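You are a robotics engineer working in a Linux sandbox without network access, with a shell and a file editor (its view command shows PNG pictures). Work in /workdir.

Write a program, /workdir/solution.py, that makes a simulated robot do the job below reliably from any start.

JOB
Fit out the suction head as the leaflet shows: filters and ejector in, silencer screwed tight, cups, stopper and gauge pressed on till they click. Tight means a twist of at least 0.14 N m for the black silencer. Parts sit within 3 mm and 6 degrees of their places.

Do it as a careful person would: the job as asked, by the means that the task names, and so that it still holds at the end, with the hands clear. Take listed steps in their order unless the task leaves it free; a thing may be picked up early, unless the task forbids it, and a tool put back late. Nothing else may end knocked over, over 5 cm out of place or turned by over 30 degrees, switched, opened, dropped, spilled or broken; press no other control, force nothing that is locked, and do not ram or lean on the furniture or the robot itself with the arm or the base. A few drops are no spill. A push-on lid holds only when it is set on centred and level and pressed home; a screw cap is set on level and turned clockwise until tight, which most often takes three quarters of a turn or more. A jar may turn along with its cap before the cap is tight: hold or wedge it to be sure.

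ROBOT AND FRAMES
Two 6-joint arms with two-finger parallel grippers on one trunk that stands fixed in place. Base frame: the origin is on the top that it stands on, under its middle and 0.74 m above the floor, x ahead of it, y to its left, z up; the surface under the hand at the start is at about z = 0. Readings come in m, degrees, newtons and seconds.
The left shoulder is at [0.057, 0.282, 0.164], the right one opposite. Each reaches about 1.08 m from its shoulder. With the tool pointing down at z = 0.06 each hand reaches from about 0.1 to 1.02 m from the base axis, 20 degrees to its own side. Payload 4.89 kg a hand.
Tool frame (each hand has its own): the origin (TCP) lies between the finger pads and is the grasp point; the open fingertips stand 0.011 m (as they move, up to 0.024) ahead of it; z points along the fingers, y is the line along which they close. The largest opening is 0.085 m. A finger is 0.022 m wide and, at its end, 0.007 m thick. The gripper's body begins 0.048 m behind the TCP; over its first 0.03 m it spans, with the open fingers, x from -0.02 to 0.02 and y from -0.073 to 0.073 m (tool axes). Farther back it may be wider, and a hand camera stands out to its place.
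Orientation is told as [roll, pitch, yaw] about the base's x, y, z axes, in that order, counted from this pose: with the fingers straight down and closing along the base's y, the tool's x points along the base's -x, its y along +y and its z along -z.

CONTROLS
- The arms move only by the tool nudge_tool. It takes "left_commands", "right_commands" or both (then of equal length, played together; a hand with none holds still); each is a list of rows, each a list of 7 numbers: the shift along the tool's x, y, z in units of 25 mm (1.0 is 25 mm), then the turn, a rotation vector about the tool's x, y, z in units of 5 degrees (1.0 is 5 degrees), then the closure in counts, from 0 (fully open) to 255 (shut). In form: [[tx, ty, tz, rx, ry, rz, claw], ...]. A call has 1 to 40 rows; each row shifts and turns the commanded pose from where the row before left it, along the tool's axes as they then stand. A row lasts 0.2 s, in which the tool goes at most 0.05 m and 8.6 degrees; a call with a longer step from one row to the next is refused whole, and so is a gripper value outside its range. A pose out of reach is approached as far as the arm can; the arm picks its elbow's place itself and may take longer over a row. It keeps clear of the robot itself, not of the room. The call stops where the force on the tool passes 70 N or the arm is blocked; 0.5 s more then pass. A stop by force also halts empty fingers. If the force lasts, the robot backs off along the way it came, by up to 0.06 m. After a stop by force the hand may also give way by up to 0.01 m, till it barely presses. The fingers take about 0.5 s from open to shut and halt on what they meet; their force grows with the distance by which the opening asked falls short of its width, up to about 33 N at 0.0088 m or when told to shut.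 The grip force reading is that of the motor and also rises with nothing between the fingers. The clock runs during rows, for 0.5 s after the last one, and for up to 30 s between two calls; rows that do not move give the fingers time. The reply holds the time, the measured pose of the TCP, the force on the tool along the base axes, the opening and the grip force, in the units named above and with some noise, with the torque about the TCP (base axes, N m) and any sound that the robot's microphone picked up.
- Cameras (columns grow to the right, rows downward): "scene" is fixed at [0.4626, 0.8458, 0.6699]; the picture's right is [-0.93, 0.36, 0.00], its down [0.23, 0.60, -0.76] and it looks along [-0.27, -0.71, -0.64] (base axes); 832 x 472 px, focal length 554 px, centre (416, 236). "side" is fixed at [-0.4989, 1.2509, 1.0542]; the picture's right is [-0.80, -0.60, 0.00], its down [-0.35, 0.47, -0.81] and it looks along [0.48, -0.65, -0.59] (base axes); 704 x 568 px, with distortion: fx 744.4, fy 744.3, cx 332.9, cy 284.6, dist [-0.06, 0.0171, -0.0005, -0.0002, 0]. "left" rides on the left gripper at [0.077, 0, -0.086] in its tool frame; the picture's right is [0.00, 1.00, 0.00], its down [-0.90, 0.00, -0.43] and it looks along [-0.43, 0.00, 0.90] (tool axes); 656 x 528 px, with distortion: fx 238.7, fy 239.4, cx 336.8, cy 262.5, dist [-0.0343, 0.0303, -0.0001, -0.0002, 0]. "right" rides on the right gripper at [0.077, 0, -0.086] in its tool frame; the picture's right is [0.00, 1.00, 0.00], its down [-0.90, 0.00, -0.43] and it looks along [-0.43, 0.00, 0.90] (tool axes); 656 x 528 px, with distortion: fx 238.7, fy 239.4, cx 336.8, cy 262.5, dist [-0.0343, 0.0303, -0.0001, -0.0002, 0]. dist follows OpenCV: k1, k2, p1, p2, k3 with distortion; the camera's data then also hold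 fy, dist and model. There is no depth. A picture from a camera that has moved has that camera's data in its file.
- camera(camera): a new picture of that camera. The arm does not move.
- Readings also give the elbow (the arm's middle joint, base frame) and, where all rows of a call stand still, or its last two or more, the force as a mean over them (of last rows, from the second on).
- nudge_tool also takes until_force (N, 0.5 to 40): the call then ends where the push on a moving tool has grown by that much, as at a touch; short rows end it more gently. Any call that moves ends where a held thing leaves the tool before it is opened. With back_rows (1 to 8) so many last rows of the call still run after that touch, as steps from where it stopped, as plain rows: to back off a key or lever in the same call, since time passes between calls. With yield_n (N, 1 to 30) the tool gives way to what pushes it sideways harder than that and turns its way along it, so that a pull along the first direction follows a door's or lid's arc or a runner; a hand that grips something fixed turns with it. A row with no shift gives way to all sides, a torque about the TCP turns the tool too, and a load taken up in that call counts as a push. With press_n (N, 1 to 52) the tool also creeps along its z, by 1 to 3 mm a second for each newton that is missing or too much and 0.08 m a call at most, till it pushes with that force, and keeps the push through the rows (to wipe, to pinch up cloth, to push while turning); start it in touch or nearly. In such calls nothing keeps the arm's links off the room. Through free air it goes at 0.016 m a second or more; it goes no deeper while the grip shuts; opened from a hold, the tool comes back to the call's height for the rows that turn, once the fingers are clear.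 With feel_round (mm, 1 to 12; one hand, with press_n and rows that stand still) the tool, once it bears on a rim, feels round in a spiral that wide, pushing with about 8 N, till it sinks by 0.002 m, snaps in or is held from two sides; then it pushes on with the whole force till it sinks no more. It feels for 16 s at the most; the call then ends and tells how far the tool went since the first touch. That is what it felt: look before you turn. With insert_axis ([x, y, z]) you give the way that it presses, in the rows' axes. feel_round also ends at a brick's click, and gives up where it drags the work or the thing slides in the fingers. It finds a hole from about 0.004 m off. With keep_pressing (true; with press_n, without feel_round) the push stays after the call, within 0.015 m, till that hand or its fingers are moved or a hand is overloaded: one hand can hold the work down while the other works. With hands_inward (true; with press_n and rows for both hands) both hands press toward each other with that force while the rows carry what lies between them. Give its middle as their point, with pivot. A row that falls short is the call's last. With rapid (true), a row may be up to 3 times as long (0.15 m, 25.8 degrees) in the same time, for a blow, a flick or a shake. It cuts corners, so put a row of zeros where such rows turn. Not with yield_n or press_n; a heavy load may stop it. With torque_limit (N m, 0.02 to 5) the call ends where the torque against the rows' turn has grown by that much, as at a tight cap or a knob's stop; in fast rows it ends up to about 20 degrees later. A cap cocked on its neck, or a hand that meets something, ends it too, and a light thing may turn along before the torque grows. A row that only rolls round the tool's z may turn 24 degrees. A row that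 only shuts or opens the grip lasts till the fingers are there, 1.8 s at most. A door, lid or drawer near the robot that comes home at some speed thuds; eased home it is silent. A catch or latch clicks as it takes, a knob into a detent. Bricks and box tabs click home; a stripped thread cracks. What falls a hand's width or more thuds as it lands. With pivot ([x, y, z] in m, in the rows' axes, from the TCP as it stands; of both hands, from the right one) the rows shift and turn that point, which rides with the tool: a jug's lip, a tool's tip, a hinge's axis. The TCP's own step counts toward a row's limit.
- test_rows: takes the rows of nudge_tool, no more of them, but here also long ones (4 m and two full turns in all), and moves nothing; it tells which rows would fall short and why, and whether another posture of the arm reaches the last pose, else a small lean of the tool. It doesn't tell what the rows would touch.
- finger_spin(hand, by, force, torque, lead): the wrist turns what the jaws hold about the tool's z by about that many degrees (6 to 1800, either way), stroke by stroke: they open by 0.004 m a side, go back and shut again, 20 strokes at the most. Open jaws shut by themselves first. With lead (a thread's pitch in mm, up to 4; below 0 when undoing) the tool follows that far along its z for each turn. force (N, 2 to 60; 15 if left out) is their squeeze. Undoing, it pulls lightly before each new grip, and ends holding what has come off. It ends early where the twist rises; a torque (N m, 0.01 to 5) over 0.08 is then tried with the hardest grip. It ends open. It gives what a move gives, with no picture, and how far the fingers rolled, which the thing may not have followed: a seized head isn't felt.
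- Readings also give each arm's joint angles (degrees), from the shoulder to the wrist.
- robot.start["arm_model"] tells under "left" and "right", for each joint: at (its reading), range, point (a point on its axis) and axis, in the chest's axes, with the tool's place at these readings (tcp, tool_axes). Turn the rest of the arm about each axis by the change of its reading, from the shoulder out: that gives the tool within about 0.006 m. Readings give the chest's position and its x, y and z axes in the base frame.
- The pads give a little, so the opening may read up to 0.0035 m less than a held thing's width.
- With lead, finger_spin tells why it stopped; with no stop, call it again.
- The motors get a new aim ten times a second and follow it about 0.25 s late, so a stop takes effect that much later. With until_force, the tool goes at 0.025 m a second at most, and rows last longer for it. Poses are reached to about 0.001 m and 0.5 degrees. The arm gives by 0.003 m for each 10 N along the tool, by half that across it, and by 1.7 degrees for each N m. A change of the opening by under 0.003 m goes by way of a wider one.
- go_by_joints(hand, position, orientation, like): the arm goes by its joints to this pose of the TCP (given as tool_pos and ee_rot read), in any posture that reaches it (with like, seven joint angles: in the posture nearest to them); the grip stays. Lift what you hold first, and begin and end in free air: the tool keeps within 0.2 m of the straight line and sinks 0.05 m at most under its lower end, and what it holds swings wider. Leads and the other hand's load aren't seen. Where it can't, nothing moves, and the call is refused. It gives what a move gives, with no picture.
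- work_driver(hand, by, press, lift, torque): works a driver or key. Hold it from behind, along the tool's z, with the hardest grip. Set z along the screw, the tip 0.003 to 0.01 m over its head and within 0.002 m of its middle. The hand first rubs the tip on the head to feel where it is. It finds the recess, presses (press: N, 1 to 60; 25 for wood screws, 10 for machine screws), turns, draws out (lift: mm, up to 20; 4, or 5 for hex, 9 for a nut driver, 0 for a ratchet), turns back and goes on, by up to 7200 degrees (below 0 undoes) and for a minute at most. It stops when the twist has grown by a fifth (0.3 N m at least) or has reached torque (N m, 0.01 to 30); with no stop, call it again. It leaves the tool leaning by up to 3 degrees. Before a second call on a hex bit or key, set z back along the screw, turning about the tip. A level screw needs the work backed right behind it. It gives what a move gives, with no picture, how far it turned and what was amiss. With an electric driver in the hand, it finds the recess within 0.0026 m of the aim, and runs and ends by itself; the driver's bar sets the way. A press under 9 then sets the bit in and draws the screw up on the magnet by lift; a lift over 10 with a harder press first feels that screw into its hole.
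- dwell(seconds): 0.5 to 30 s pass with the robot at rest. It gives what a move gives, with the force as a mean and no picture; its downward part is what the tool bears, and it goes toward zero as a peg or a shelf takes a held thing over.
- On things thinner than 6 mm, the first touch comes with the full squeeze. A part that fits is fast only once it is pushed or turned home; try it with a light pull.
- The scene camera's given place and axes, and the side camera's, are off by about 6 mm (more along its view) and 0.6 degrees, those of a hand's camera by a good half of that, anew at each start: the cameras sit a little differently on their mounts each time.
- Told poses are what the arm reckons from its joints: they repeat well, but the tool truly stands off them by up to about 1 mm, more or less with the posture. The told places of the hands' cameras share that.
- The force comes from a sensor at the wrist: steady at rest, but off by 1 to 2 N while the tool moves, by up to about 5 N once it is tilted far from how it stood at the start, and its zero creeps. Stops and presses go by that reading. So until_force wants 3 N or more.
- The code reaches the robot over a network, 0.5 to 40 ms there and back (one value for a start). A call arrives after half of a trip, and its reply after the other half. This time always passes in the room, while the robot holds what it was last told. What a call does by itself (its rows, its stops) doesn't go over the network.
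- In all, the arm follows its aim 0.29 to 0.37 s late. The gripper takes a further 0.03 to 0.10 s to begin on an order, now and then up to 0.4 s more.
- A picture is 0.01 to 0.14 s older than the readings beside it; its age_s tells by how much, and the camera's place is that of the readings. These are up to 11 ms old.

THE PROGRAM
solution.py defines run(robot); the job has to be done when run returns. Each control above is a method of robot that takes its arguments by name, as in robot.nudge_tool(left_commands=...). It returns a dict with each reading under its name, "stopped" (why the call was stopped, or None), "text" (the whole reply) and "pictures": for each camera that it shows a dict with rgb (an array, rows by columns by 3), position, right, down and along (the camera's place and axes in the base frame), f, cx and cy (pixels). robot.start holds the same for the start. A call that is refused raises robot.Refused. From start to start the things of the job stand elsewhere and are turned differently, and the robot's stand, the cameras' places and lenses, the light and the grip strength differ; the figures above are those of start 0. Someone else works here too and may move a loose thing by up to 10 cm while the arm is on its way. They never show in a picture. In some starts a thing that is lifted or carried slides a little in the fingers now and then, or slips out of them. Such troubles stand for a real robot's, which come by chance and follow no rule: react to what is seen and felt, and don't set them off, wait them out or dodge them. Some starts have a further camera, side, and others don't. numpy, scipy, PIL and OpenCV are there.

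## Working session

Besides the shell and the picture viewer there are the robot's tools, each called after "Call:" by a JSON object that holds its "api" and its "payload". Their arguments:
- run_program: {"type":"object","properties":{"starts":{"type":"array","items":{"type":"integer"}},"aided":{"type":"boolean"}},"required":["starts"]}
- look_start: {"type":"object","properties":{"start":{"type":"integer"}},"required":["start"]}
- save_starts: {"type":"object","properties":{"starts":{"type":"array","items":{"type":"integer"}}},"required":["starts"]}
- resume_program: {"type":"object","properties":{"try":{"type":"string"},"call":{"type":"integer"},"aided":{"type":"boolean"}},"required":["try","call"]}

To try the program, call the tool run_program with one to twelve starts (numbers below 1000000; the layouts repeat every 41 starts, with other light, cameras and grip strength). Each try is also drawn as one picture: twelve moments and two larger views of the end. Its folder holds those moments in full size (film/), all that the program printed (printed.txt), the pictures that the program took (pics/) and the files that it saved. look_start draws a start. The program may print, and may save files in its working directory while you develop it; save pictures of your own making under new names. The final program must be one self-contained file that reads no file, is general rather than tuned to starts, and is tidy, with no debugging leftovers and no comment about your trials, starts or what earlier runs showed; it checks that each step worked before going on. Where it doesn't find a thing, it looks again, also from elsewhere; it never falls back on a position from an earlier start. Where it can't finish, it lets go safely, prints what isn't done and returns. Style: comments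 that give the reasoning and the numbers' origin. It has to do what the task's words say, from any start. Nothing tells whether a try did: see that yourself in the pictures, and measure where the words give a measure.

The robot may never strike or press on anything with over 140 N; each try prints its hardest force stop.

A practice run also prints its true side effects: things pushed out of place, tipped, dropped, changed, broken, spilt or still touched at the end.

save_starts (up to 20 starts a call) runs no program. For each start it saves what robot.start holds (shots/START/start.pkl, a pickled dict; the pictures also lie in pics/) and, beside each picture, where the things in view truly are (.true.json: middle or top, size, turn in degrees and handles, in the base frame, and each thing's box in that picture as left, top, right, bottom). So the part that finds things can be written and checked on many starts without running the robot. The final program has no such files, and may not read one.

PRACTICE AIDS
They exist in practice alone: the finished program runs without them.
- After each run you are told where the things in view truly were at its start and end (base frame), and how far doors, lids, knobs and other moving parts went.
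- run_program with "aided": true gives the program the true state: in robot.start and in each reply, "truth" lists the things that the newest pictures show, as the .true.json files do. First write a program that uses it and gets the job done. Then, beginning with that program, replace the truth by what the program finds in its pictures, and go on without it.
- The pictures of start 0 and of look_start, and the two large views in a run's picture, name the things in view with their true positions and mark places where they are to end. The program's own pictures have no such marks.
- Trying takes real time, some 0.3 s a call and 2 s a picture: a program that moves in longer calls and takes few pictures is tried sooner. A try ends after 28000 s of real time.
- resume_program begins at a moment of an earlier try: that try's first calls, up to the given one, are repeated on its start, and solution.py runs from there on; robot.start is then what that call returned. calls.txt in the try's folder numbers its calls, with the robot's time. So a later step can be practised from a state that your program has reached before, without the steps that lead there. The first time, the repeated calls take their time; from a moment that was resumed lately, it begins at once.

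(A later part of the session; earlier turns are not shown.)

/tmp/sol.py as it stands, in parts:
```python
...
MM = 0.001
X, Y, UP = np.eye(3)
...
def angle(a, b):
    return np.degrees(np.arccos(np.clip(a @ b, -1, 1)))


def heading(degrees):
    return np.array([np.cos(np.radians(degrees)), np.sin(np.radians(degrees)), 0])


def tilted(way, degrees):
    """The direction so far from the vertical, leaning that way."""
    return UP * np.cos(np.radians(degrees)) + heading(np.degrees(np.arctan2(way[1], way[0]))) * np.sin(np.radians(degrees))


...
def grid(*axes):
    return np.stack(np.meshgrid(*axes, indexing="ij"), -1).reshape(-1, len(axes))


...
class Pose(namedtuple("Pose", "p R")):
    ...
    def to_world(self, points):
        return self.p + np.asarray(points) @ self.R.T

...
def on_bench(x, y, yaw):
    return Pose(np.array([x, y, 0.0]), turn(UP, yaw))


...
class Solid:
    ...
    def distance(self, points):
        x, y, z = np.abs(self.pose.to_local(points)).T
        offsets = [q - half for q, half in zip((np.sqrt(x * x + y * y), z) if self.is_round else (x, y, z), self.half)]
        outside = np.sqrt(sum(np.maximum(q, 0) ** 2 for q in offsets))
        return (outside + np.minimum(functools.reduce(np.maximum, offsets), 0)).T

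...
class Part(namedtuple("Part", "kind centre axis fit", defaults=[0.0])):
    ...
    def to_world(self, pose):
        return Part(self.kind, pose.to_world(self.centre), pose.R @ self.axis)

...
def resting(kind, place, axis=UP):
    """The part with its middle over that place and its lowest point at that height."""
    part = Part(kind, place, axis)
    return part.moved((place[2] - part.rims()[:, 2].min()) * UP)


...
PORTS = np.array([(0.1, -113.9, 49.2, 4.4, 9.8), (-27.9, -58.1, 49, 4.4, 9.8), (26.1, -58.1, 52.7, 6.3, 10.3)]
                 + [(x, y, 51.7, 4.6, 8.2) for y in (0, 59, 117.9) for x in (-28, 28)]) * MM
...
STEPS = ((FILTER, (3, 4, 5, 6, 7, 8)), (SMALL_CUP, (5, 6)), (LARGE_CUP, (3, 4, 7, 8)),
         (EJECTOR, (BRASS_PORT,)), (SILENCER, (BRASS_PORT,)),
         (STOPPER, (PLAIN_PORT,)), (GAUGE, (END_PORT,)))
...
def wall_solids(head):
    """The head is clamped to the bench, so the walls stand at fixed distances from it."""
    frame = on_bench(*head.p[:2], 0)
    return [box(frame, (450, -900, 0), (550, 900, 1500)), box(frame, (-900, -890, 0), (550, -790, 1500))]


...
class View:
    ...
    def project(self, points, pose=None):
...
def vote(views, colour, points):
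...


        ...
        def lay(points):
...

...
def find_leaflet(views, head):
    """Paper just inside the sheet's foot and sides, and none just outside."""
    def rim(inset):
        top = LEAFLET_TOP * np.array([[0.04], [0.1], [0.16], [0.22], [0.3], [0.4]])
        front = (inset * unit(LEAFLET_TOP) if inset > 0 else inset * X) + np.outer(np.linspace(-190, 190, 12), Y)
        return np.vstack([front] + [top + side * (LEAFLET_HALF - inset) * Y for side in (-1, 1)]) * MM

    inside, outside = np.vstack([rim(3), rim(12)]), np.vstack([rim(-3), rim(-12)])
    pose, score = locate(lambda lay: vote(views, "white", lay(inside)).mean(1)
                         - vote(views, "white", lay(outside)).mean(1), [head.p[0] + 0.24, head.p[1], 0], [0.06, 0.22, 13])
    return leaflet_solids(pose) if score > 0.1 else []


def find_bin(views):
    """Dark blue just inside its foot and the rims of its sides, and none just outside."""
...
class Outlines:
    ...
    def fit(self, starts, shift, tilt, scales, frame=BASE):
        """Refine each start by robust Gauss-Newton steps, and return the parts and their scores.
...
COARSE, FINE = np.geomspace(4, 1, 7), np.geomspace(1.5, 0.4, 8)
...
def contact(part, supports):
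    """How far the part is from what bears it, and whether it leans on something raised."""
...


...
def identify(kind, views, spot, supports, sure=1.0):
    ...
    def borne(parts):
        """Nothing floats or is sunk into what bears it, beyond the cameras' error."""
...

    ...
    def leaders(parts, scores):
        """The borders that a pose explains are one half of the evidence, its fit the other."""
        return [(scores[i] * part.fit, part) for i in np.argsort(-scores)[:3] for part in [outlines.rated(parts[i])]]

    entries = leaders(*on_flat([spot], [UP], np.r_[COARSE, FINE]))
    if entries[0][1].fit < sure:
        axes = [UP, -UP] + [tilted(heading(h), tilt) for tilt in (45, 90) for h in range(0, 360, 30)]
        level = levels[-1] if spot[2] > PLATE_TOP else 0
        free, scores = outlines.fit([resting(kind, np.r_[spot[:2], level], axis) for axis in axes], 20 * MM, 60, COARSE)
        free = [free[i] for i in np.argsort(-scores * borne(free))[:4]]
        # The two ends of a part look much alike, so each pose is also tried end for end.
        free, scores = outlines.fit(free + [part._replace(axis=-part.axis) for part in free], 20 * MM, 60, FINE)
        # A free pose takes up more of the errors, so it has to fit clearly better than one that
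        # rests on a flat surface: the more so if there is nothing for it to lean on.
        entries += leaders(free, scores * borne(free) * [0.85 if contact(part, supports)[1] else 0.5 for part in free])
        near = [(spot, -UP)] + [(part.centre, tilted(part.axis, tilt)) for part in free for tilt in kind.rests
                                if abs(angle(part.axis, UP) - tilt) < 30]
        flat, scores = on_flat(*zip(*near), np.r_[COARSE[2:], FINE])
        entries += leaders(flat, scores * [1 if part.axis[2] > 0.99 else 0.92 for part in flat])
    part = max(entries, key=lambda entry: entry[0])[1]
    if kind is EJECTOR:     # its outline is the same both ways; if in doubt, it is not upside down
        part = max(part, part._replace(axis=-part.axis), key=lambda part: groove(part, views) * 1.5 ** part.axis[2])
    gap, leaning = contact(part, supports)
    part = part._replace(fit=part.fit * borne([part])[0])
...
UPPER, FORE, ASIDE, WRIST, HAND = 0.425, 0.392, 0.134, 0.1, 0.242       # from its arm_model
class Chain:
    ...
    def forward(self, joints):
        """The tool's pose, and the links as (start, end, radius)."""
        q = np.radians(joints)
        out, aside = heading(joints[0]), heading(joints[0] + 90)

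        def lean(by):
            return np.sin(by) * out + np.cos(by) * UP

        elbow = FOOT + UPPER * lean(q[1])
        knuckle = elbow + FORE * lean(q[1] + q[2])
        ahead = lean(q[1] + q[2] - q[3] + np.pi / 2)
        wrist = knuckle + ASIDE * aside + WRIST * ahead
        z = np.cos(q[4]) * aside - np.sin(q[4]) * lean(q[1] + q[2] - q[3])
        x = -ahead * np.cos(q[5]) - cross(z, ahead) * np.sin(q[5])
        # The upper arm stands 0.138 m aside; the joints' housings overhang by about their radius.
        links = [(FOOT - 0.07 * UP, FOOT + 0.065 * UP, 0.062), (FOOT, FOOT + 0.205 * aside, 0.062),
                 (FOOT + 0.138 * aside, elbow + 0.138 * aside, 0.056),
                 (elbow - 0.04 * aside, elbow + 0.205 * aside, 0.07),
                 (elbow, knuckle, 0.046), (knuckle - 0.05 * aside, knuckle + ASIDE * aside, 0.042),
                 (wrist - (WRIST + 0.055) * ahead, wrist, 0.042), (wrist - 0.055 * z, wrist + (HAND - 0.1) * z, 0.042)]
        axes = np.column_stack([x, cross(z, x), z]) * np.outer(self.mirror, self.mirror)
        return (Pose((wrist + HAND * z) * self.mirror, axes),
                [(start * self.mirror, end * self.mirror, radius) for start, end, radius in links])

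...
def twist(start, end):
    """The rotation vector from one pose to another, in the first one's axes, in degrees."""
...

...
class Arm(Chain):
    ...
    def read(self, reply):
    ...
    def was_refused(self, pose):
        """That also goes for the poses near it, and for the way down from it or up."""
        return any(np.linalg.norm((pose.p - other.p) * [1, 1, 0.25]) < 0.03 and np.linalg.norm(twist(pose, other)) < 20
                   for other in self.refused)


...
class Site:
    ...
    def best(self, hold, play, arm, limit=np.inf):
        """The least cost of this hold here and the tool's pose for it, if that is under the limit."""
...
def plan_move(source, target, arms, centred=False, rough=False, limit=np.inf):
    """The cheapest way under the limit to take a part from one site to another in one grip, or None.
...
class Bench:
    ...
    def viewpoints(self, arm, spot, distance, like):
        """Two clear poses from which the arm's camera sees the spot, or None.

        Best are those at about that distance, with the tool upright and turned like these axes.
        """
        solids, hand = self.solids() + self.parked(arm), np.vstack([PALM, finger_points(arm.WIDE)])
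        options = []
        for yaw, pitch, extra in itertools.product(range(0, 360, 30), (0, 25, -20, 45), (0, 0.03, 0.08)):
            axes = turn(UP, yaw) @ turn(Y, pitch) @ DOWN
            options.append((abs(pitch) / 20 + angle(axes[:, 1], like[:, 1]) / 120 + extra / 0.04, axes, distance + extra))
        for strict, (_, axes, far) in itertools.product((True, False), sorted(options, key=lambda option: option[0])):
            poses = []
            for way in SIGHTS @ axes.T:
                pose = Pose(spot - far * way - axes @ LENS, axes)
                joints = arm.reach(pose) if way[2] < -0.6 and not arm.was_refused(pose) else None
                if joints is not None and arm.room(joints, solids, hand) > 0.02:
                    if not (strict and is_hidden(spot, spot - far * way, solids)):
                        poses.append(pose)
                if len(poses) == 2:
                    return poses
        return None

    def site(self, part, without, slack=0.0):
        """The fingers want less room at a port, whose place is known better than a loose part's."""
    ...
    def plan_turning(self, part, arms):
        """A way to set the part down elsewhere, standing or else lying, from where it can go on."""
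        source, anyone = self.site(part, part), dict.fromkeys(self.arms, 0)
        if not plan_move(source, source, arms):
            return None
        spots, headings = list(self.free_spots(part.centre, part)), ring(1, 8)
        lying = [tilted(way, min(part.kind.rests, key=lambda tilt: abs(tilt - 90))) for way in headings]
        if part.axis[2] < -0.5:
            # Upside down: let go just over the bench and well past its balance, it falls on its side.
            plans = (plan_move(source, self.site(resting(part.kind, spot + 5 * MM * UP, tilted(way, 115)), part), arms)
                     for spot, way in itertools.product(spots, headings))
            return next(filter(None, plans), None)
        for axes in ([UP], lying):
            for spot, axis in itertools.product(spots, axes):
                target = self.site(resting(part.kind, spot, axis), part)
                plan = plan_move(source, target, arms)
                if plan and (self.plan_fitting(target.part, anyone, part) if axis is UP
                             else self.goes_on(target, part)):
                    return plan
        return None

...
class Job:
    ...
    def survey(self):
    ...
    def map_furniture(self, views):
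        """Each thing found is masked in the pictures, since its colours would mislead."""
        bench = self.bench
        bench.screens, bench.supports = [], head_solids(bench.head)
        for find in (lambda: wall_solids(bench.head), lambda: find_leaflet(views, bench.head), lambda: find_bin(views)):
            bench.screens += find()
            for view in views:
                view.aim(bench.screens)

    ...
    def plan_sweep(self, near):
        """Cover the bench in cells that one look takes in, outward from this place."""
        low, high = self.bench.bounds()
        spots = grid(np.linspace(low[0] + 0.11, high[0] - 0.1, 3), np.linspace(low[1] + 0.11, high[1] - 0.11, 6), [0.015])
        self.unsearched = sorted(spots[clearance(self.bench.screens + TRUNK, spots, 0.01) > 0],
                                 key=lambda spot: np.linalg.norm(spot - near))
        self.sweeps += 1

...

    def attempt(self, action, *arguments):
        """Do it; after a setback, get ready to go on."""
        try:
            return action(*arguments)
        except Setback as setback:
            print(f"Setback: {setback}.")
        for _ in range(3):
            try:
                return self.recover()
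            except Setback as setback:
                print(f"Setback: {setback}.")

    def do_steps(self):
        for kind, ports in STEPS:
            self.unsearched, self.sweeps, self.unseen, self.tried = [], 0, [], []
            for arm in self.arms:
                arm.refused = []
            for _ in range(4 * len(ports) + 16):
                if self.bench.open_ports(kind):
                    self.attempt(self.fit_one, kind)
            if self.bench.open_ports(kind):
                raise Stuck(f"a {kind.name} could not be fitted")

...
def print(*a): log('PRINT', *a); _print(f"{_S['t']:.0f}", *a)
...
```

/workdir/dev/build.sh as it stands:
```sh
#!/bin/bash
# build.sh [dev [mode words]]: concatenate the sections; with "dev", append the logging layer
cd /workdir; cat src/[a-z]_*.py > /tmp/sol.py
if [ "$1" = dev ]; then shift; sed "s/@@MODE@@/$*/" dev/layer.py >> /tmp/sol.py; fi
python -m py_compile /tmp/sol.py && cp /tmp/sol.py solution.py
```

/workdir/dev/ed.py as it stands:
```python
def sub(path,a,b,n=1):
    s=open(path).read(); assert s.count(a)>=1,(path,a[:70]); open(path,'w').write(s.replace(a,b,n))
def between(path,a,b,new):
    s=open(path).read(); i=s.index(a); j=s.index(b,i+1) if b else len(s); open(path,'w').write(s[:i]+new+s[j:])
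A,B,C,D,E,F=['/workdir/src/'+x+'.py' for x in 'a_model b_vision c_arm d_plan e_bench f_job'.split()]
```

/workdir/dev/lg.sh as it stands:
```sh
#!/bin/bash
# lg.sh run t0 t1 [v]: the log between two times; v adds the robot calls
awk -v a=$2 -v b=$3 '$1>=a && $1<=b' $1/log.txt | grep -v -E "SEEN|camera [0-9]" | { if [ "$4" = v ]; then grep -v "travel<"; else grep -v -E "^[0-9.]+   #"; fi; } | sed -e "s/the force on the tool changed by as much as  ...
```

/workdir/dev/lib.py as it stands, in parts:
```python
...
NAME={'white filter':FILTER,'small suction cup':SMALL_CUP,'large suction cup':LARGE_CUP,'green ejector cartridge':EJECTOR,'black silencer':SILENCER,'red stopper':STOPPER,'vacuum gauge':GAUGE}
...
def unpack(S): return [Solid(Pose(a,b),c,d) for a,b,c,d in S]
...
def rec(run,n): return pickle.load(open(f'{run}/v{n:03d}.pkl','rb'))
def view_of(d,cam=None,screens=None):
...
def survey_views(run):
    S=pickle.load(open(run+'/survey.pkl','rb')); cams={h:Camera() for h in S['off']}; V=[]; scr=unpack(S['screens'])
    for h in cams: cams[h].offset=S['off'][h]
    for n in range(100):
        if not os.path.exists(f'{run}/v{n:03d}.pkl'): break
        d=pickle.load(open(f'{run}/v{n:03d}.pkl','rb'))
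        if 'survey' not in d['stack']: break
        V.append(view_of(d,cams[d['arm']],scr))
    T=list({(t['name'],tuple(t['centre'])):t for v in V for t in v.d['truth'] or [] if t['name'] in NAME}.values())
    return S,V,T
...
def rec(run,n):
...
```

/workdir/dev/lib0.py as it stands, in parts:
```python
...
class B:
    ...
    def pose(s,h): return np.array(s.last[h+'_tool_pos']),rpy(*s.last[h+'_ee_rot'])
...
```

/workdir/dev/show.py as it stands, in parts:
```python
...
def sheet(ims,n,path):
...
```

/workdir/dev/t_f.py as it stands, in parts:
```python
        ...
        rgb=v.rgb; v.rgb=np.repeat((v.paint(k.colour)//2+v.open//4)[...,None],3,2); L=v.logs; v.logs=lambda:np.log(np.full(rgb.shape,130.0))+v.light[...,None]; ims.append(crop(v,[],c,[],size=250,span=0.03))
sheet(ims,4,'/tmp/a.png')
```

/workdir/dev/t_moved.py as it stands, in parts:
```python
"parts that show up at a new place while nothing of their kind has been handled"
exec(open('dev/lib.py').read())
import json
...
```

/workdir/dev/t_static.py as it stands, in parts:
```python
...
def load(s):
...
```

```bash
cd /workdir; export OMP_NUM_THREADS=1; cat > /tmp/d.py <<'E'
exec(open('dev/lib.py').read())
ims=[]
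for run in sorted(glob.glob('runs/018_*'))+['runs/017_start7','runs/016_start26']:
    S=pickle.load(open(run+'/survey.pkl','rb')); L=unpack(S['screens'])[2]
    H=L.half; u,w=np.meshgrid(np.linspace(H[1],-H[1],520),np.linspace(H[2],-H[2],400))
    P=L.pose.to_world(np.stack([np.full(u.shape,-H[0]+0.002),u,w],-1)); best=None
    for n in range(28):
        d=rec(run,n); v=view_of(d,screens=()); px=v.project(P).astype(np.float32)
        ok=((px>0).all(-1)&(px<[656,400]).all(-1)).mean(); sc=ok**4/np.linalg.norm(v.pose.p-L.pose.p)
        if best is None or sc>best[0]: best=(sc,cv2.remap(v.rgb[...,::-1].copy(),px[...,0],px[...,1],cv2.INTER_CUBIC))
    im=best[1]; im=np.clip(im*(220/np.percentile(im,90)),0,255).astype(np.uint8); cv2.putText(im,run[5:],(2,14),0,0.5,(0,0,255),1); ims.append(im)
sheet(ims,3,'/tmp/a.png')
E
python3 /tmp/d.py
```

```text
(no output)
```

View /tmp/a.png

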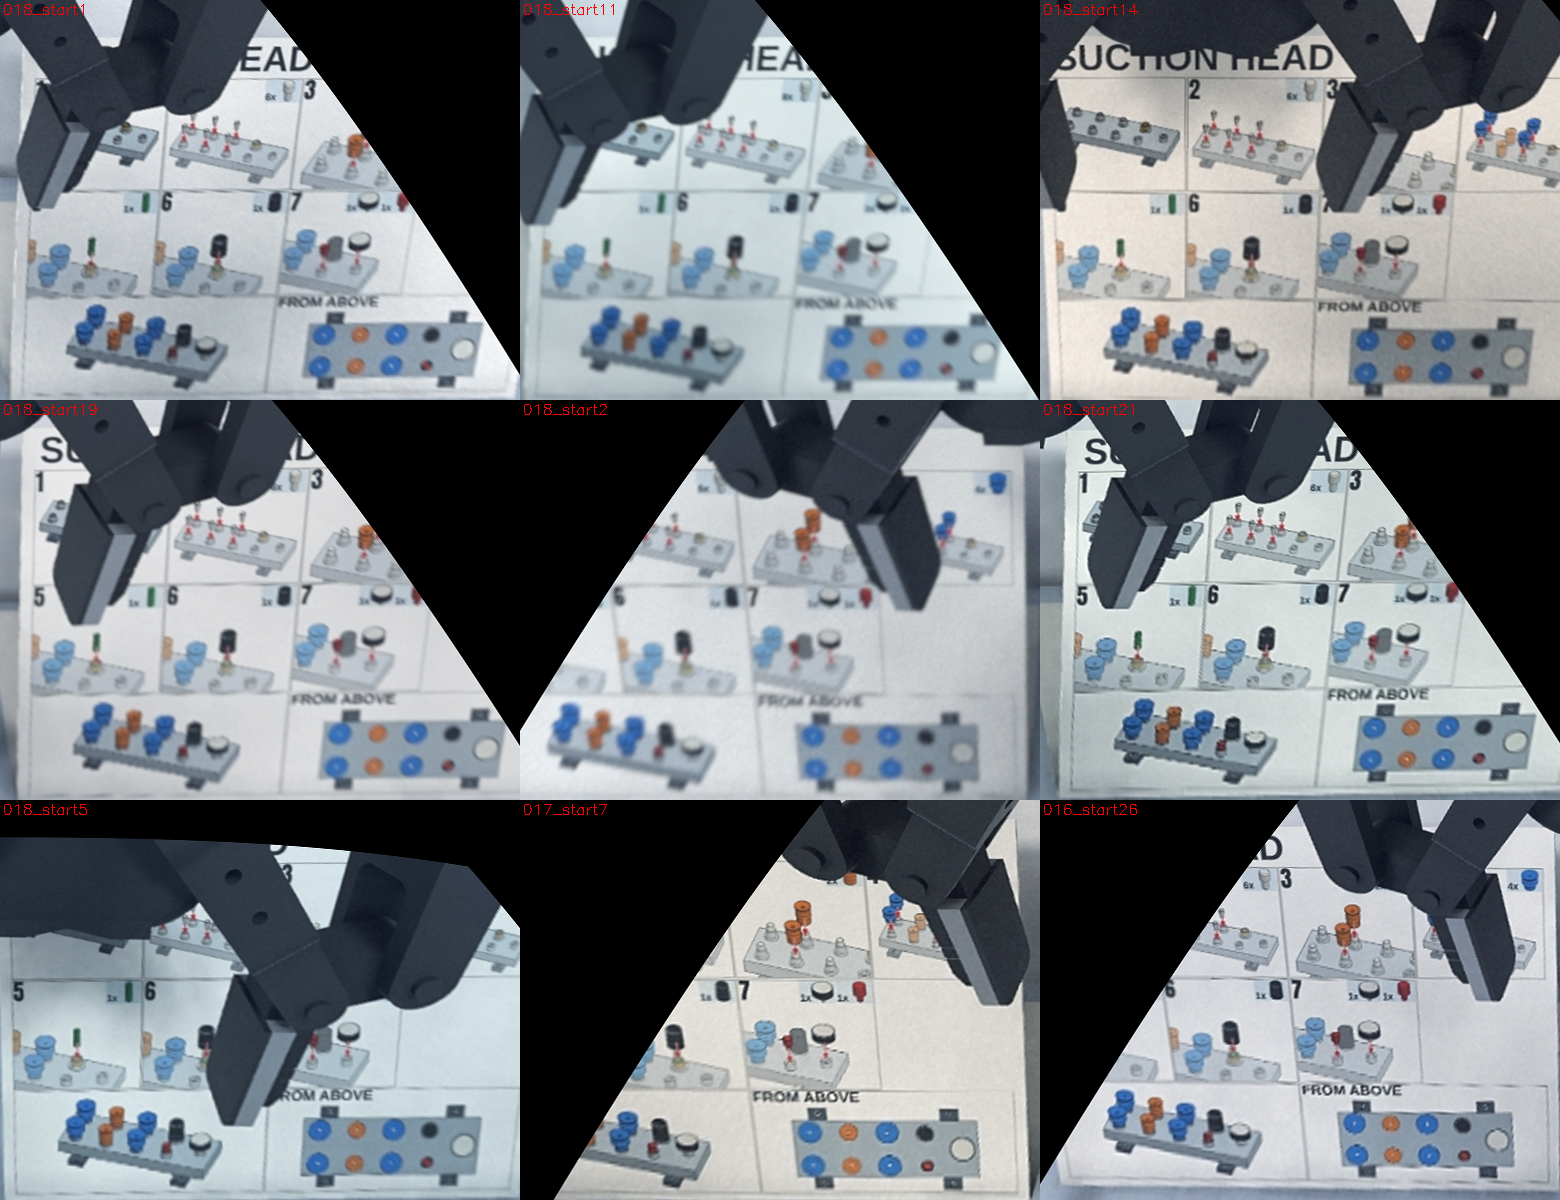

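```bash
cd /workdir; cat > /tmp/e.py <<'E'
exec(open('dev/ed.py').read())
sub(A,'''    return UP * np.cos(np.radians(degrees)) + heading(np.degrees(np.arctan2(way[1], way[0]))) * np.sin(np.radians(degrees))
''','''    level = heading(np.degrees(np.arctan2(way[1], way[0])))
    return UP * np.cos(np.radians(degrees)) + level * np.sin(np.radians(degrees))
''')
sub(A,'''        offsets = [q - half for q, half in zip((np.sqrt(x * x + y * y), z) if self.is_round else (x, y, z), self.half)]
''','''        reaches = (np.sqrt(x * x + y * y), z) if self.is_round else (x, y, z)
        offsets = [q - half for q, half in zip(reaches, self.half)]
''')
sub(B,'''                         - vote(views, "white", lay(outside)).mean(1), [head.p[0] + 0.24, head.p[1], 0], [0.06, 0.22, 13])
''','''                         - vote(views, "white", lay(outside)).mean(1),
                         [head.p[0] + 0.24, head.p[1], 0], [0.06, 0.22, 13])        # it stands behind the head
''')
sub(B,'''        free, scores = outlines.fit([resting(kind, np.r_[spot[:2], level], axis) for axis in axes], 20 * MM, 60, COARSE)
''','''        starts = [resting(kind, np.r_[spot[:2], level], axis) for axis in axes]
        free, scores = outlines.fit(starts, 20 * MM, 60, COARSE)
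''')
sub(B,'''        entries += leaders(free, scores * borne(free) * [0.85 if contact(part, supports)[1] else 0.5 for part in free])
''','''        handicaps = [0.85 if contact(part, supports)[1] else 0.5 for part in free]
        entries += leaders(free, scores * borne(free) * handicaps)
''')
sub(C,'''                 (wrist - (WRIST + 0.055) * ahead, wrist, 0.042), (wrist - 0.055 * z, wrist + (HAND - 0.1) * z, 0.042)]
''','''                 (wrist - (WRIST + 0.055) * ahead, wrist, 0.042),
                 (wrist - 0.055 * z, wrist + (HAND - 0.1) * z, 0.042)]
''')
sub(C,'''        return any(np.linalg.norm((pose.p - other.p) * [1, 1, 0.25]) < 0.03 and np.linalg.norm(twist(pose, other)) < 20
                   for other in self.refused)''','''        return any(np.linalg.norm((pose.p - other.p) * [1, 1, 0.25]) < 0.03
                   and np.linalg.norm(twist(pose, other)) < 20 for other in self.refused)''')
sub(E,'''            options.append((abs(pitch) / 20 + angle(axes[:, 1], like[:, 1]) / 120 + extra / 0.04, axes, distance + extra))
''','''            cost = abs(pitch) / 20 + angle(axes[:, 1], like[:, 1]) / 120 + extra / 0.04
            options.append((cost, axes, distance + extra))
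''')
sub(E,'''            plans = (plan_move(source, self.site(resting(part.kind, spot + 5 * MM * UP, tilted(way, 115)), part), arms)
                     for spot, way in itertools.product(spots, headings))
            return next(filter(None, plans), None)
''','''            goals = [resting(part.kind, spot + 5 * MM * UP, tilted(way, 115)) for spot in spots for way in headings]
            return next(filter(None, (plan_move(source, self.site(goal, part), arms) for goal in goals)), None)
''')
sub(F,'''        for find in (lambda: wall_solids(bench.head), lambda: find_leaflet(views, bench.head), lambda: find_bin(views)):
''','''        for find in (lambda: wall_solids(bench.head), lambda: find_leaflet(views, bench.head),
                     lambda: find_bin(views)):
''')
sub(F,'''        spots = grid(np.linspace(low[0] + 0.11, high[0] - 0.1, 3), np.linspace(low[1] + 0.11, high[1] - 0.11, 6), [0.015])
''','''        xs, ys = np.linspace(low[0] + 0.11, high[0] - 0.1, 3), np.linspace(low[1] + 0.11, high[1] - 0.11, 6)
        spots = grid(xs, ys, [0.015])
''')
between(F,'    def attempt(self, action, *arguments):','    def do_steps(','''    def attempt(self, action, *arguments):
        """Do it; after a setback, get ready to go on. That may itself take a few tries."""
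        for step in [functools.partial(action, *arguments)] + 3 * [self.recover]:
            try:
                return step()
            except (Setback, self.robot.Refused) as setback:
                print(f"Setback: {setback}.")

''')
E
python3 /tmp/e.py; awk 'length>118 {print FILENAME":"FNR}' src/*.py; dev/build.sh dev; rm -rf src_019; cp -r src src_019; export OMP_NUM_THREADS=1; python3 dev/t_plan.py runs/017_start11 runs/016_start17
```

```text
017_start11 5s filte [ 380 -169] T80 0s r free gauge c0.5 lean0 play14 tilt0
016_start17 6s silen [ 214 -408] T0 0s r turn silen c1.9 lean-30 play14 tilt30 via T0
    stopp [ 383 -322] T180 1s r free gauge c1.4 lean-15 play14 tilt5
```

Call:
{"api": "run_program", "payload": {"starts": [22,23,24,25,27,28,30], "aided": true}}

```text
start 22: the program ran to its end; ended at 815 s after 463 calls; force stops 0; side effects: none; picture: runs/019_start22/film.png
truly, at the start (base frame, m): white filter middle [0.418, -0.023, 0.012], turned -141.0 degrees; white filter middle [0.243, -0.232, 0.012], turned -27.0 degrees; white filter middle [0.38, -0.314, 0.018], turned -90.0 degrees; white filter middle [0.436, -0.206, 0.018], turned -92.0 degrees; white filter middle [0.46, -0.113, 0.012], turned -16.0 degrees; white filter middle [0.265, -0.45, 0.012], turned 110.0 degrees; green ejector cartridge middle [0.411, -0.37, 0.024], turned 104.0 degrees; large suction cup middle [0.37, -0.054, 0.017], turned 61.0 degrees; small suction cup middle [0.392, 0.16, 0.023], turned 108.0 degrees; large suction cup middle [0.148, 0.104, 0.017], turned 99.0 degrees; large suction cup middle [0.26, 0.154, 0.017], turned 108.0 degrees; small suction cup middle [0.498, 0.24, 0.017], turned -5.0 degrees; large suction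 cup middle [0.158, 0.319, 0.017], turned 136.0 degrees; black silencer middle [0.39, -0.47, 0.019], turned -129.0 degrees; red stopper middle [0.253, -0.364, 0.013], turned -95.0 degrees; vacuum gauge middle [0.374, -0.217, 0.023], turned 39.0 degrees
truly, at the end (base frame, m): white filter middle [0.257, 0.064, 0.051], turned -111.0 degrees; white filter middle [0.313, 0.005, 0.051], turned 19.0 degrees; white filter middle [0.313, -0.054, 0.051], turned -15.0 degrees; white filter middle [0.257, -0.054, 0.051], turned -61.0 degrees; white filter middle [0.257, 0.005, 0.051], turned 15.0 degrees; white filter middle [0.313, 0.064, 0.051], turned 155.0 degrees; green ejector cartridge middle [0.311, -0.112, 0.054], turned 150.0 degrees; large suction cup middle [0.257, -0.054, 0.058], turned 46.0 degrees; small suction cup middle [0.257, 0.005, 0.058], turned 62.0 degrees; large suction cup middle [0.313, -0.054, 0.058], turned 99.0 degrees; large suction cup middle [0.257, 0.064, 0.058], turned 93.0 degrees; small suction cup middle [0.313, 0.005, 0.058], turned -50.0 degrees; large suction cup middle [0.313, 0.064, 0.058], turned -14.0 degrees; black silencer middle [0.311, -0.112, 0.06], turned -63.0 degrees; red stopper middle [0.257, -0.112, 0.051], turned -94.0 degrees; vacuum gauge middle [0.285, -0.168, 0.055], turned 129.0 degrees
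815 Done: all parts are fitted.

start 23: the program ran to its end; ended at 766 s after 484 calls; force stops 0; side effects: none; picture: runs/019_start23/film.png
truly, at the start (base frame, m): white filter middle [0.415, 0.004, 0.012], turned 3.0 degrees; white filter middle [0.344, -0.151, 0.018], turned -148.0 degrees; white filter middle [0.34, 0.01, 0.012], turned -141.0 degrees; white filter middle [0.541, -0.149, 0.012], turned 140.0 degrees; white filter middle [0.368, 0.209, 0.012], turned 55.0 degrees; white filter middle [0.166, -0.101, 0.012], turned 141.0 degrees; green ejector cartridge middle [0.352, -0.23, 0.024], turned 41.0 degrees; large suction cup middle [0.145, 0.279, 0.017], turned 151.0 degrees; small suction cup middle [0.4, 0.257, 0.017], turned -176.0 degrees; large suction cup middle [0.295, 0.6, 0.017], turned -30.0 degrees; large suction cup middle [0.422, 0.206, 0.017], turned -81.0 degrees; small suction cup middle [0.479, 0.51, 0.017], turned -159.0 degrees; large suction cup middle [0.187, 0.36, 0.017], turned 38.0 degrees; black silencer middle [0.508, -0.249, 0.019], turned -66.0 degrees; red stopper middle [0.286, -0.32, 0.013], turned -144.0 degrees; vacuum gauge middle [0.1, -0.223, 0.017], turned -14.0 degrees
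truly, at the end (base frame, m): white filter middle [0.313, 0.146, 0.051], turned 3.0 degrees; white filter middle [0.313, 0.264, 0.051], turned -142.0 degrees; white filter middle [0.257, 0.264, 0.051], turned -147.0 degrees; white filter middle [0.258, 0.146, 0.051], turned 40.0 degrees; white filter middle [0.257, 0.205, 0.051], turned -172.0 degrees; large suction cup middle [0.313, 0.146, 0.058], turned 61.0 degrees; small suction cup middle [0.257, 0.205, 0.058], turned -160.0 degrees; large suction cup middle [0.313, 0.264, 0.058], turned -90.0 degrees; large suction cup middle [0.257, 0.146, 0.058], turned -96.0 degrees; small suction cup middle [0.313, 0.205, 0.058], turned 155.0 degrees; large suction cup middle [0.257, 0.264, 0.058], turned -81.0 degrees; black silencer middle [0.311, 0.088, 0.06], turned 92.0 degrees; red stopper middle [0.257, 0.088, 0.051], turned -115.0 degrees; vacuum gauge middle [0.285, 0.032, 0.055], turned -163.0 degrees; cup board middle [0.355, 0.425, 0.007], turned -90.0 degrees; parts bin middle [0.595, -0.38, 0.063], turned -90.0 degrees
766 Done: all parts are fitted.

start 24: the program ran to its end; ended at 866 s after 521 calls; force stops 0; side effects: none; picture: runs/019_start24/film.png
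truly, at the start (base frame, m): white filter middle [0.087, -0.289, 0.012], turned 142.0 degrees; white filter middle [0.253, -0.385, 0.018], turned 160.0 degrees; white filter middle [0.081, -0.255, 0.012], turned 13.0 degrees; white filter middle [0.442, -0.235, 0.012], turned -128.0 degrees; white filter middle [0.363, -0.033, 0.012], turned 77.0 degrees; white filter middle [0.477, -0.199, 0.012], turned -93.0 degrees; green ejector cartridge middle [0.408, -0.262, 0.018], turned -32.0 degrees; large suction cup middle [0.17, 0.136, 0.017], turned -99.0 degrees; small suction cup middle [0.411, 0.362, 0.017], turned 34.0 degrees; large suction cup middle [0.209, 0.427, 0.017], turned 50.0 degrees; large suction cup middle [0.11, 0.213, 0.017], turned -103.0 degrees; small suction cup middle [0.394, 0.051, 0.017], turned -59.0 degrees; large suction cup middle [0.357, 0.272, 0.023], turned 147.0 degrees; black silencer middle [0.339, -0.447, 0.019], turned -64.0 degrees; red stopper middle [0.38, -0.11, 0.013], turned -101.0 degrees; vacuum gauge middle [0.165, -0.141, 0.017], turned 122.0 degrees
truly, at the end (base frame, m): white filter middle [0.206, 0.114, 0.051], turned -83.0 degrees; white filter middle [0.263, 0.055, 0.051], turned 159.0 degrees; white filter middle [0.263, -0.004, 0.051], turned -83.0 degrees; white filter middle [0.207, -0.004, 0.051], turned 109.0 degrees; white filter middle [0.207, 0.055, 0.051], turned 18.0 degrees; green ejector cartridge middle [0.261, -0.062, 0.054], turned 17.0 degrees; large suction cup middle [0.263, -0.004, 0.058], turned -115.0 degrees; small suction cup middle [0.263, 0.055, 0.058], turned -26.0 degrees; large suction cup middle [0.263, 0.114, 0.058], turned -115.0 degrees; large suction cup middle [0.207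, -0.004, 0.058], turned 136.0 degrees; small suction cup middle [0.207, 0.055, 0.058], turned -44.0 degrees; large suction cup middle [0.207, 0.114, 0.058], turned 102.0 degrees; black silencer middle [0.261, -0.062, 0.06], turned 20.0 degrees; red stopper middle [0.207, -0.062, 0.051], turned -86.0 degrees; vacuum gauge middle [0.235, -0.118, 0.055], turned 123.0 degrees; parts bin middle [0.545, -0.53, 0.063], turned -90.0 degrees
220 Setback: the right arm was stopped on its way.
866 Done: all parts are fitted.

start 25: the program ran to its end; ended at 783 s after 505 calls; force stops 0; side effects: none; picture: runs/019_start25/film.png
truly, at the start (base frame, m): white filter middle [0.486, 0.189, 0.012], turned 87.0 degrees; white filter middle [0.22, -0.145, 0.012], turned 4.0 degrees; white filter middle [0.471, 0.016, 0.012], turned 11.0 degrees; white filter middle [0.35, 0.097, 0.012], turned 5.0 degrees; white filter middle [0.42, 0.154, 0.012], turned -152.0 degrees; white filter middle [0.286, -0.148, 0.018], turned -103.0 degrees; green ejector cartridge middle [0.246, -0.001, 0.018], turned -156.0 degrees; large suction cup middle [0.457, 0.092, 0.017], turned -64.0 degrees; small suction cup middle [0.391, 0.553, 0.017], turned -152.0 degrees; large suction cup middle [0.46, 0.292, 0.017], turned -75.0 degrees; large suction cup middle [0.184, 0.498, 0.017], turned -88.0 degrees; small suction cup middle [0.175, 0.312, 0.017], turned 148.0 degrees; large suction cup middle [0.368, 0.191, 0.017], turned 95.0 degrees; black silencer middle [0.137, -0.259, 0.019], turned 101.0 degrees; red stopper middle [0.539, -0.101, 0.013], turned -68.0 degrees; vacuum gauge middle [0.551, -0.173, 0.017], turned -24.0 degrees
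truly, at the end (base frame, m): white filter middle [0.314, 0.264, 0.051], turned 102.0 degrees; white filter middle [0.313, 0.204, 0.051], turned 35.0 degrees; white filter middle [0.314, 0.146, 0.051], turned 11.0 degrees; white filter middle [0.258, 0.146, 0.051], turned -26.0 degrees; white filter middle [0.257, 0.263, 0.051], turned -103.0 degrees; white filter middle [0.258, 0.205, 0.051], turned -28.0 degrees; green ejector cartridge middle [0.311, 0.088, 0.054], turned -117.0 degrees; large suction cup middle [0.313, 0.146, 0.058], turned -64.0 degrees; small suction cup middle [0.313, 0.205, 0.058], turned 149.0 degrees; large suction cup middle [0.313, 0.264, 0.058], turned -77.0 degrees; large suction cup middle [0.257, 0.264, 0.058], turned 138.0 degrees; small suction cup middle [0.257, 0.205, 0.058], turned 87.0 degrees; large suction cup middle [0.257, 0.146, 0.058], turned 80.0 degrees; black silencer middle [0.311, 0.088, 0.06], turned -151.0 degrees; red stopper middle [0.257, 0.088, 0.051], turned -23.0 degrees; vacuum gauge middle [0.285, 0.032, 0.055], turned 6.0 degrees
462 Setback: the left arm was stopped on its way.
783 Done: all parts are fitted.

start 27: the program ran to its end; ended at 740 s after 462 calls; force stops 0; side effects: none; picture: runs/019_start27/film.png
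truly, at the start (base frame, m): white filter middle [0.352, -0.128, 0.012], turned -127.0 degrees; white filter middle [0.558, -0.28, 0.012], turned 35.0 degrees; white filter middle [0.411, -0.094, 0.012], turned -114.0 degrees; white filter middle [0.336, -0.409, 0.018], turned 0.0 degrees; white filter middle [0.119, -0.116, 0.012], turned -78.0 degrees; green ejector cartridge middle [0.4, -0.491, 0.018], turned -122.0 degrees; large suction cup middle [0.422, 0.059, 0.017], turned -72.0 degrees; small suction cup middle [0.198, 0.32, 0.017], turned -71.0 degrees; large suction cup middle [0.179, 0.166, 0.017], turned -176.0 degrees; large suction cup middle [0.416, 0.359, 0.017], turned -144.0 degrees; small suction cup middle [0.184, 0.236, 0.017], turned -172.0 degrees; large suction cup middle [0.427, -0.018, 0.017], turned 155.0 degrees; black silencer middle [0.516, -0.351, 0.019], turned -137.0 degrees; red stopper middle [0.418, -0.16, 0.013], turned 28.0 degrees; vacuum gauge middle [0.131, -0.191, 0.017], turned 174.0 degrees; suction head leaflet middle [0.574, -0.031, 0.133], turned -90.0 degrees
truly, at the end (base frame, m): white filter middle [0.257, -0.054, 0.051], turned -97.0 degrees; white filter middle [0.257, 0.005, 0.051], turned 20.0 degrees; white filter middle [0.256, 0.064, 0.051], turned -113.0 degrees; white filter middle [0.313, -0.054, 0.051], turned -99.0 degrees; white filter middle [0.314, 0.064, 0.051], turned -90.0 degrees; green ejector cartridge middle [0.311, -0.112, 0.054], turned -62.0 degrees; large suction cup middle [0.257, -0.054, 0.058], turned -87.0 degrees; small suction cup middle [0.313, 0.005, 0.058], turned 154.0 degrees; large suction cup middle [0.257, 0.064, 0.058], turned 169.0 degrees; large suction cup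 middle [0.313, 0.064, 0.058], turned 170.0 degrees; small suction cup middle [0.257, 0.005, 0.058], turned 67.0 degrees; large suction cup middle [0.313, -0.054, 0.058], turned 141.0 degrees; black silencer middle [0.311, -0.112, 0.06], turned -79.0 degrees; red stopper middle [0.257, -0.112, 0.051], turned 43.0 degrees; vacuum gauge middle [0.285, -0.168, 0.055], turned -111.0 degrees; filter board middle [0.355, -0.335, 0.011], turned -90.0 degrees
740 Done: all parts are fitted.

start 28: the program ran to its end; ended at 1611 s after 780 calls; force stops 0; side effects: none; picture: runs/019_start28/film.png
truly, at the start (base frame, m): white filter middle [0.26, -0.367, 0.018], turned 137.0 degrees; white filter middle [0.342, -0.225, 0.018], turned -7.0 degrees; white filter middle [0.337, -0.103, 0.012], turned -89.0 degrees; white filter middle [0.439, -0.37, 0.012], turned 178.0 degrees; white filter middle [0.439, -0.081, 0.012], turned -21.0 degrees; white filter middle [0.446, -0.319, 0.012], turned -73.0 degrees; green ejector cartridge middle [0.3, -0.317, 0.024], turned 11.0 degrees; large suction cup middle [0.186, 0.096, 0.017], turned 41.0 degrees; small suction cup middle [0.454, 0.3, 0.017], turned 41.0 degrees; large suction cup middle [0.438, 0.076, 0.017], turned -171.0 degrees; large suction cup middle [0.229, 0.219, 0.017], turned -90.0 degrees; small suction cup middle [0.421, 0.149, 0.017], turned 133.0 degrees; large suction cup middle [0.384, 0.47, 0.017], turned -32.0 degrees; black silencer middle [0.366, 0.048, 0.019], turned -4.0 degrees; red stopper middle [0.116, -0.05, 0.013], turned 129.0 degrees; vacuum gauge middle [0.217, -0.305, 0.023], turned 18.0 degrees
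truly, at the end (base frame, m): white filter middle [0.313, 0.105, 0.051], turned 152.0 degrees; white filter middle [0.313, 0.046, 0.051], turned 38.0 degrees; white filter middle [0.313, 0.164, 0.051], turned -148.0 degrees; white filter middle [0.257, 0.164, 0.051], turned -32.0 degrees; white filter middle [0.257, 0.046, 0.051], turned -6.0 degrees; white filter middle [0.257, 0.106, 0.051], turned -14.0 degrees; green ejector cartridge middle [0.311, -0.012, 0.054], turned 57.0 degrees; large suction cup middle [0.257, 0.046, 0.058], turned 26.0 degrees; small suction cup middle [0.313, 0.105, 0.058], turned 25.0 degrees; large suction cup middle [0.257, 0.164, 0.058], turned -171.0 degrees; large suction cup middle [0.313, 0.046, 0.058], turned -90.0 degrees; small suction cup middle [0.257, 0.105, 0.058], turned 118.0 degrees; large suction cup middle [0.313, 0.164, 0.058], turned -91.0 degrees; black silencer middle [0.311, -0.012, 0.06], turned 30.0 degrees; red stopper middle [0.257, -0.012, 0.051], turned 39.0 degrees; vacuum gauge middle [0.285, -0.068, 0.055], turned -178.0 degrees
408 Setback: the left arm was stopped on its way.
1611 Done: all parts are fitted.

start 30: the program ran to its end; ended at 774 s after 464 calls; force stops 0; side effects: none; picture: runs/019_start30/film.png
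truly, at the start (base frame, m): white filter middle [0.205, -0.26, 0.012], turned -154.0 degrees; white filter middle [0.311, -0.202, 0.012], turned 116.0 degrees; white filter middle [0.385, -0.287, 0.018], turned 45.0 degrees; white filter middle [0.313, -0.268, 0.018], turned -147.0 degrees; white filter middle [0.378, -0.137, 0.012], turned 123.0 degrees; white filter middle [0.419, 0.024, 0.012], turned 124.0 degrees; green ejector cartridge middle [0.512, -0.3, 0.018], turned -134.0 degrees; large suction cup middle [0.334, 0.419, 0.017], turned -104.0 degrees; small suction cup middle [0.291, 0.347, 0.017], turned 80.0 degrees; large suction cup middle [0.451, 0.312, 0.017], turned 150.0 degrees; large suction cup middle [0.447, 0.195, 0.017], turned 88.0 degrees; small suction cup middle [0.214, 0.123, 0.017], turned -78.0 degrees; large suction cup middle [0.453, 0.098, 0.017], turned -66.0 degrees; black silencer middle [0.474, -0.254, 0.019], turned 147.0 degrees; red stopper middle [0.42, -0.506, 0.013], turned 180.0 degrees; vacuum gauge middle [0.422, -0.077, 0.017], turned -138.0 degrees
truly, at the end (base frame, m): white filter middle [0.257, 0.063, 0.051], turned -137.0 degrees; white filter middle [0.313, 0.064, 0.051], turned 104.0 degrees; white filter middle [0.313, 0.005, 0.051], turned -59.0 degrees; white filter middle [0.257, -0.054, 0.051], turned 140.0 degrees; white filter middle [0.257, 0.005, 0.051], turned 142.0 degrees; green ejector cartridge middle [0.311, -0.112, 0.054], turned -101.0 degrees; large suction cup middle [0.313, 0.064, 0.058], turned -154.0 degrees; small suction cup middle [0.313, 0.005, 0.058], turned -71.0 degrees; large suction cup middle [0.257, 0.064, 0.058], turned 105.0 degrees; large suction cup middle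 [0.313, -0.054, 0.058], turned 56.0 degrees; small suction cup middle [0.257, 0.005, 0.058], turned -78.0 degrees; large suction cup middle [0.257, -0.054, 0.058], turned -80.0 degrees; black silencer middle [0.311, -0.112, 0.06], turned -174.0 degrees; red stopper middle [0.257, -0.112, 0.051], turned -91.0 degrees; vacuum gauge middle [0.285, -0.168, 0.055], turned -137.0 degrees; filter board middle [0.355, -0.335, 0.011], turned -90.0 degrees
774 Done: all parts are fitted.
```

```bash
cd /workdir; diff -rq src src_019; for r in 24 25 28; do echo == $r; grep -B1 "PRINT Setback" runs/019_start$r/log.txt | cut -c1-260; done; W=150 dev/lg.sh runs/019_start28 380 1400 | grep -v "HOLD\|SITS" | head -70
```

```text
== 24
220.4   #159 travel<go<bring<persist r n23  (204.9,52.6,140.0) [-0.1, 0.2, 60.2] F [0.6, -0.1, 0.4] gap0.0 stopped in row 23 (right hand): the held thing left the tool; the commanded pose is now the measured one  
220.4 PRINT Setback: the right arm was stopped on its way.
== 25
461.6   #339 slide<fit_one<do_steps l n7  (461.7,292.3,138.7) [0.0, -0.1, 0.3] F [0.5, 0.0, -0.8] gap0.0 stopped in row 7 (left hand): the held thing left the tool; the commanded pose is now the measured one  
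461.6 PRINT Setback: the left arm was stopped on its way.
== 28
407.8   #277 slide<fit_one<do_steps l n8  (453.1,301.3,139.7) [-0.2, 0.2, 0.0] F [-0.3, 0.0, 0.2] gap0.0 stopped in row 8 (left hand): the held thing left the tool; the commanded pose is now the measured one  
407.8 PRINT Setback: the left arm was stopped on its way.
395.2 CAND small cup (453.4,300.3,16.8) T0 h0 f0.69
399.8 INSP small cup (454.0,300.7,16.8) T0 h0 f0.70 err(-0.0,0.7,-0.2) trueT0
399.8 PLAN left fit cost0.4 lean0 hold(0.0,0.0,22.7) play14 tilt0 goal 6
407.8 PRINT Setback: the left arm was stopped on its way.
412.3 CAND small cup (469.1,306.3,12.3) T86 h7 f0.70
420.3 INSP small cup (469.2,306.5,12.3) T86 h7 f0.66 err(0.2,0.5,0.3) trueT86
420.3 PLAN left fit cost4.4 lean-45 hold(0.7,0.0,24.2) play14 tilt41 goal 6
444.9 CAND large cup (185.8,96.8,16.8) T0 h0 f0.72
450.0 INSP large cup (186.2,96.5,16.8) T0 h0 f0.86 err(0.2,0.5,-0.2) trueT0
450.0 PLAN left fit cost0.3 lean0 hold(0.0,0.0,22.0) play14 tilt0 goal 3
490.0 CAND large cup (228.6,220.1,16.8) T0 h0 f0.84
494.5 INSP large cup (228.9,219.7,16.8) T0 h0 f0.83 err(-0.1,0.7,-0.2) trueT0
494.5 PLAN left fit cost0.3 lean0 hold(0.0,0.0,22.0) play14 tilt0 goal 4
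516.2 CAND large cup (437.2,76.7,16.8) T0 h0 f0.78
520.1 INSP large cup (437.6,76.7,16.8) T0 h0 f0.83 err(-0.4,0.7,-0.2) trueT0
520.1 PLAN left fit cost0.4 lean0 hold(0.0,0.0,22.0) play14 tilt0 goal 7
542.1 CAND large cup (383.2,470.1,16.8) T0 h0 f0.96
547.1 INSP large cup (383.3,470.5,16.8) T0 h0 f0.87 err(-0.7,0.5,-0.2) trueT0
547.1 PLAN left fit cost0.3 lean0 hold(0.0,0.0,22.0) play14 tilt0 goal 8
568.3 CAND ejector (299.0,-316.7,24.0) T0 h0 f0.70
574.8 INSP ejector (298.9,-316.4,24.0) T0 h0 f0.78 err(-1.1,0.6,0.0) trueT0
574.8 PLAN right fit cost0.7 lean0 hold(0.0,0.0,27.0) play14 tilt0 goal 2
617.3 CAND silencer (346.4,152.4,19.3) T180 h-142 f0.45
635.6 CAND silencer (232.2,-279.7,20.7) T92 h41 f0.62
682.4 CAND silencer (365.3,47.8,19.0) T0 h0 f1.00
697.2 INSP silencer (364.5,48.2,19.0) T0 h0 f0.98 err(-1.5,0.2,0.0) trueT0
697.2 PLAN right fit cost0.6 lean0 hold(0.0,0.0,23.9) play14 tilt0 goal 2
831.5 CAND stopper (113.7,-49.6,13.0) T0 h0 f0.83
835.6 INSP stopper (114.6,-49.5,13.0) T0 h0 f0.89 err(-1.4,0.5,0.0) trueT0
835.6 PLAN right fit cost1.5 lean0 hold(0.0,0.0,27.0) play14 tilt0 goal 1
865.1 CAND gauge (216.1,-304.7,22.5) T0 h0 f0.39
870.4 CAND gauge (207.1,-340.3,57.3) T85 h60 f0.10
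905.5 CAND gauge (216.3,-305.1,22.5) T0 h0 f0.41
964.4 CAND gauge (247.9,-290.9,25.9) T90 h-151 f0.15
976.0 CAND gauge (228.2,-271.6,26.1) T90 h-97 f0.15
1038.5 CAND gauge (231.5,-274.7,25.8) T90 h-115 f0.13
1086.8 CAND gauge (254.5,-310.4,26.7) T90 h-174 f0.18
1161.1   TEST right hand would fall short: row 4, 5, 6, 7, 8, 9, 10, 11, 12, 13, 14, 15, 16, 17, 18, 19, 20, 21, 22, 23 (row 4: the arm would meet the
1186.2 CAND gauge (338.1,53.9,48.6) T100 h1 f0.12
1209.3 CAND gauge (243.1,-367.3,19.7) T46 h175 f0.25
1219.4 CAND gauge (228.2,-342.2,31.9) T99 h25 f0.12
1287.5 CAND gauge (334.0,49.9,18.6) T100 h-0 f0.11
1340.6 CAND gauge (340.2,76.6,60.9) T96 h-1 f0.08
1347.4 CAND gauge (342.9,147.3,-10.0) T47 h-178 f0.07
1354.7 CAND gauge (234.4,30.4,54.9) T90 h-26 f0.04
1359.4 CAND gauge (226.6,-48.0,47.2) T141 h174 f0.04
1372.1 CAND gauge (269.3,-377.1,35.7) T80 h83 f0.08
1383.9 CAND gauge (289.4,-402.8,19.5) T46 h147 f0.07
```

```bash
cd /workdir; cat > dev/verify.py <<'E'
"the last true place of each part that the pictures of an aided run list, against the head's ports"
exec(open('dev/lib.py').read())
for run in sorted(sum([glob.glob(a) for a in sys.argv[1:]],[])):
    S=pickle.load(open(run+'/survey.pkl','rb')); head=on_bench(*(np.round((S['head'][0][:2]-[0.035,0.046])/0.05)*0.05+[0.035,0.046]),0); last={}
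    for n in range(20,600):
        if not os.path.exists(f'{run}/v{n:03d}.pkl'): break
        for t in rec(run,n)['truth'] or []:
            k=NAME.get(t['name'])
            for port in dict(STEPS).get(k,()):
                e=np.array(t['centre'])-resting(k,head.to_world([*PORTS[port,:2],k.seat])).centre
                if np.linalg.norm(e)<0.012: last[k.name,port]=(np.linalg.norm(e)*1000,t['tilt'])
    print(run[5:],len(last),f'worst {max(v[0] for v in last.values()):.1f} mm',max(v[1] for v in last.values()),'deg',[k for k,v in last.items() if v[1]>3])
E
OMP_NUM_THREADS=1 python3 dev/verify.py 'runs/01[89]_*'
```

```text
018_start1 16 worst 1.0 mm 0 deg []
018_start11 16 worst 1.1 mm 0 deg []
018_start14 16 worst 0.9 mm 0 deg []
018_start19 16 worst 1.0 mm 0 deg []
018_start2 16 worst 1.0 mm 0 deg []
018_start21 16 worst 1.0 mm 0 deg []
018_start5 16 worst 1.0 mm 0 deg []
019_start22 16 worst 0.3 mm 0 deg []
019_start23 16 worst 1.0 mm 0 deg []
019_start24 16 worst 1.0 mm 0 deg []
019_start25 16 worst 1.0 mm 0 deg []
019_start27 16 worst 1.0 mm 0 deg []
019_start28 16 worst 1.0 mm 0 deg []
019_start30 16 worst 0.9 mm 0 deg []
```

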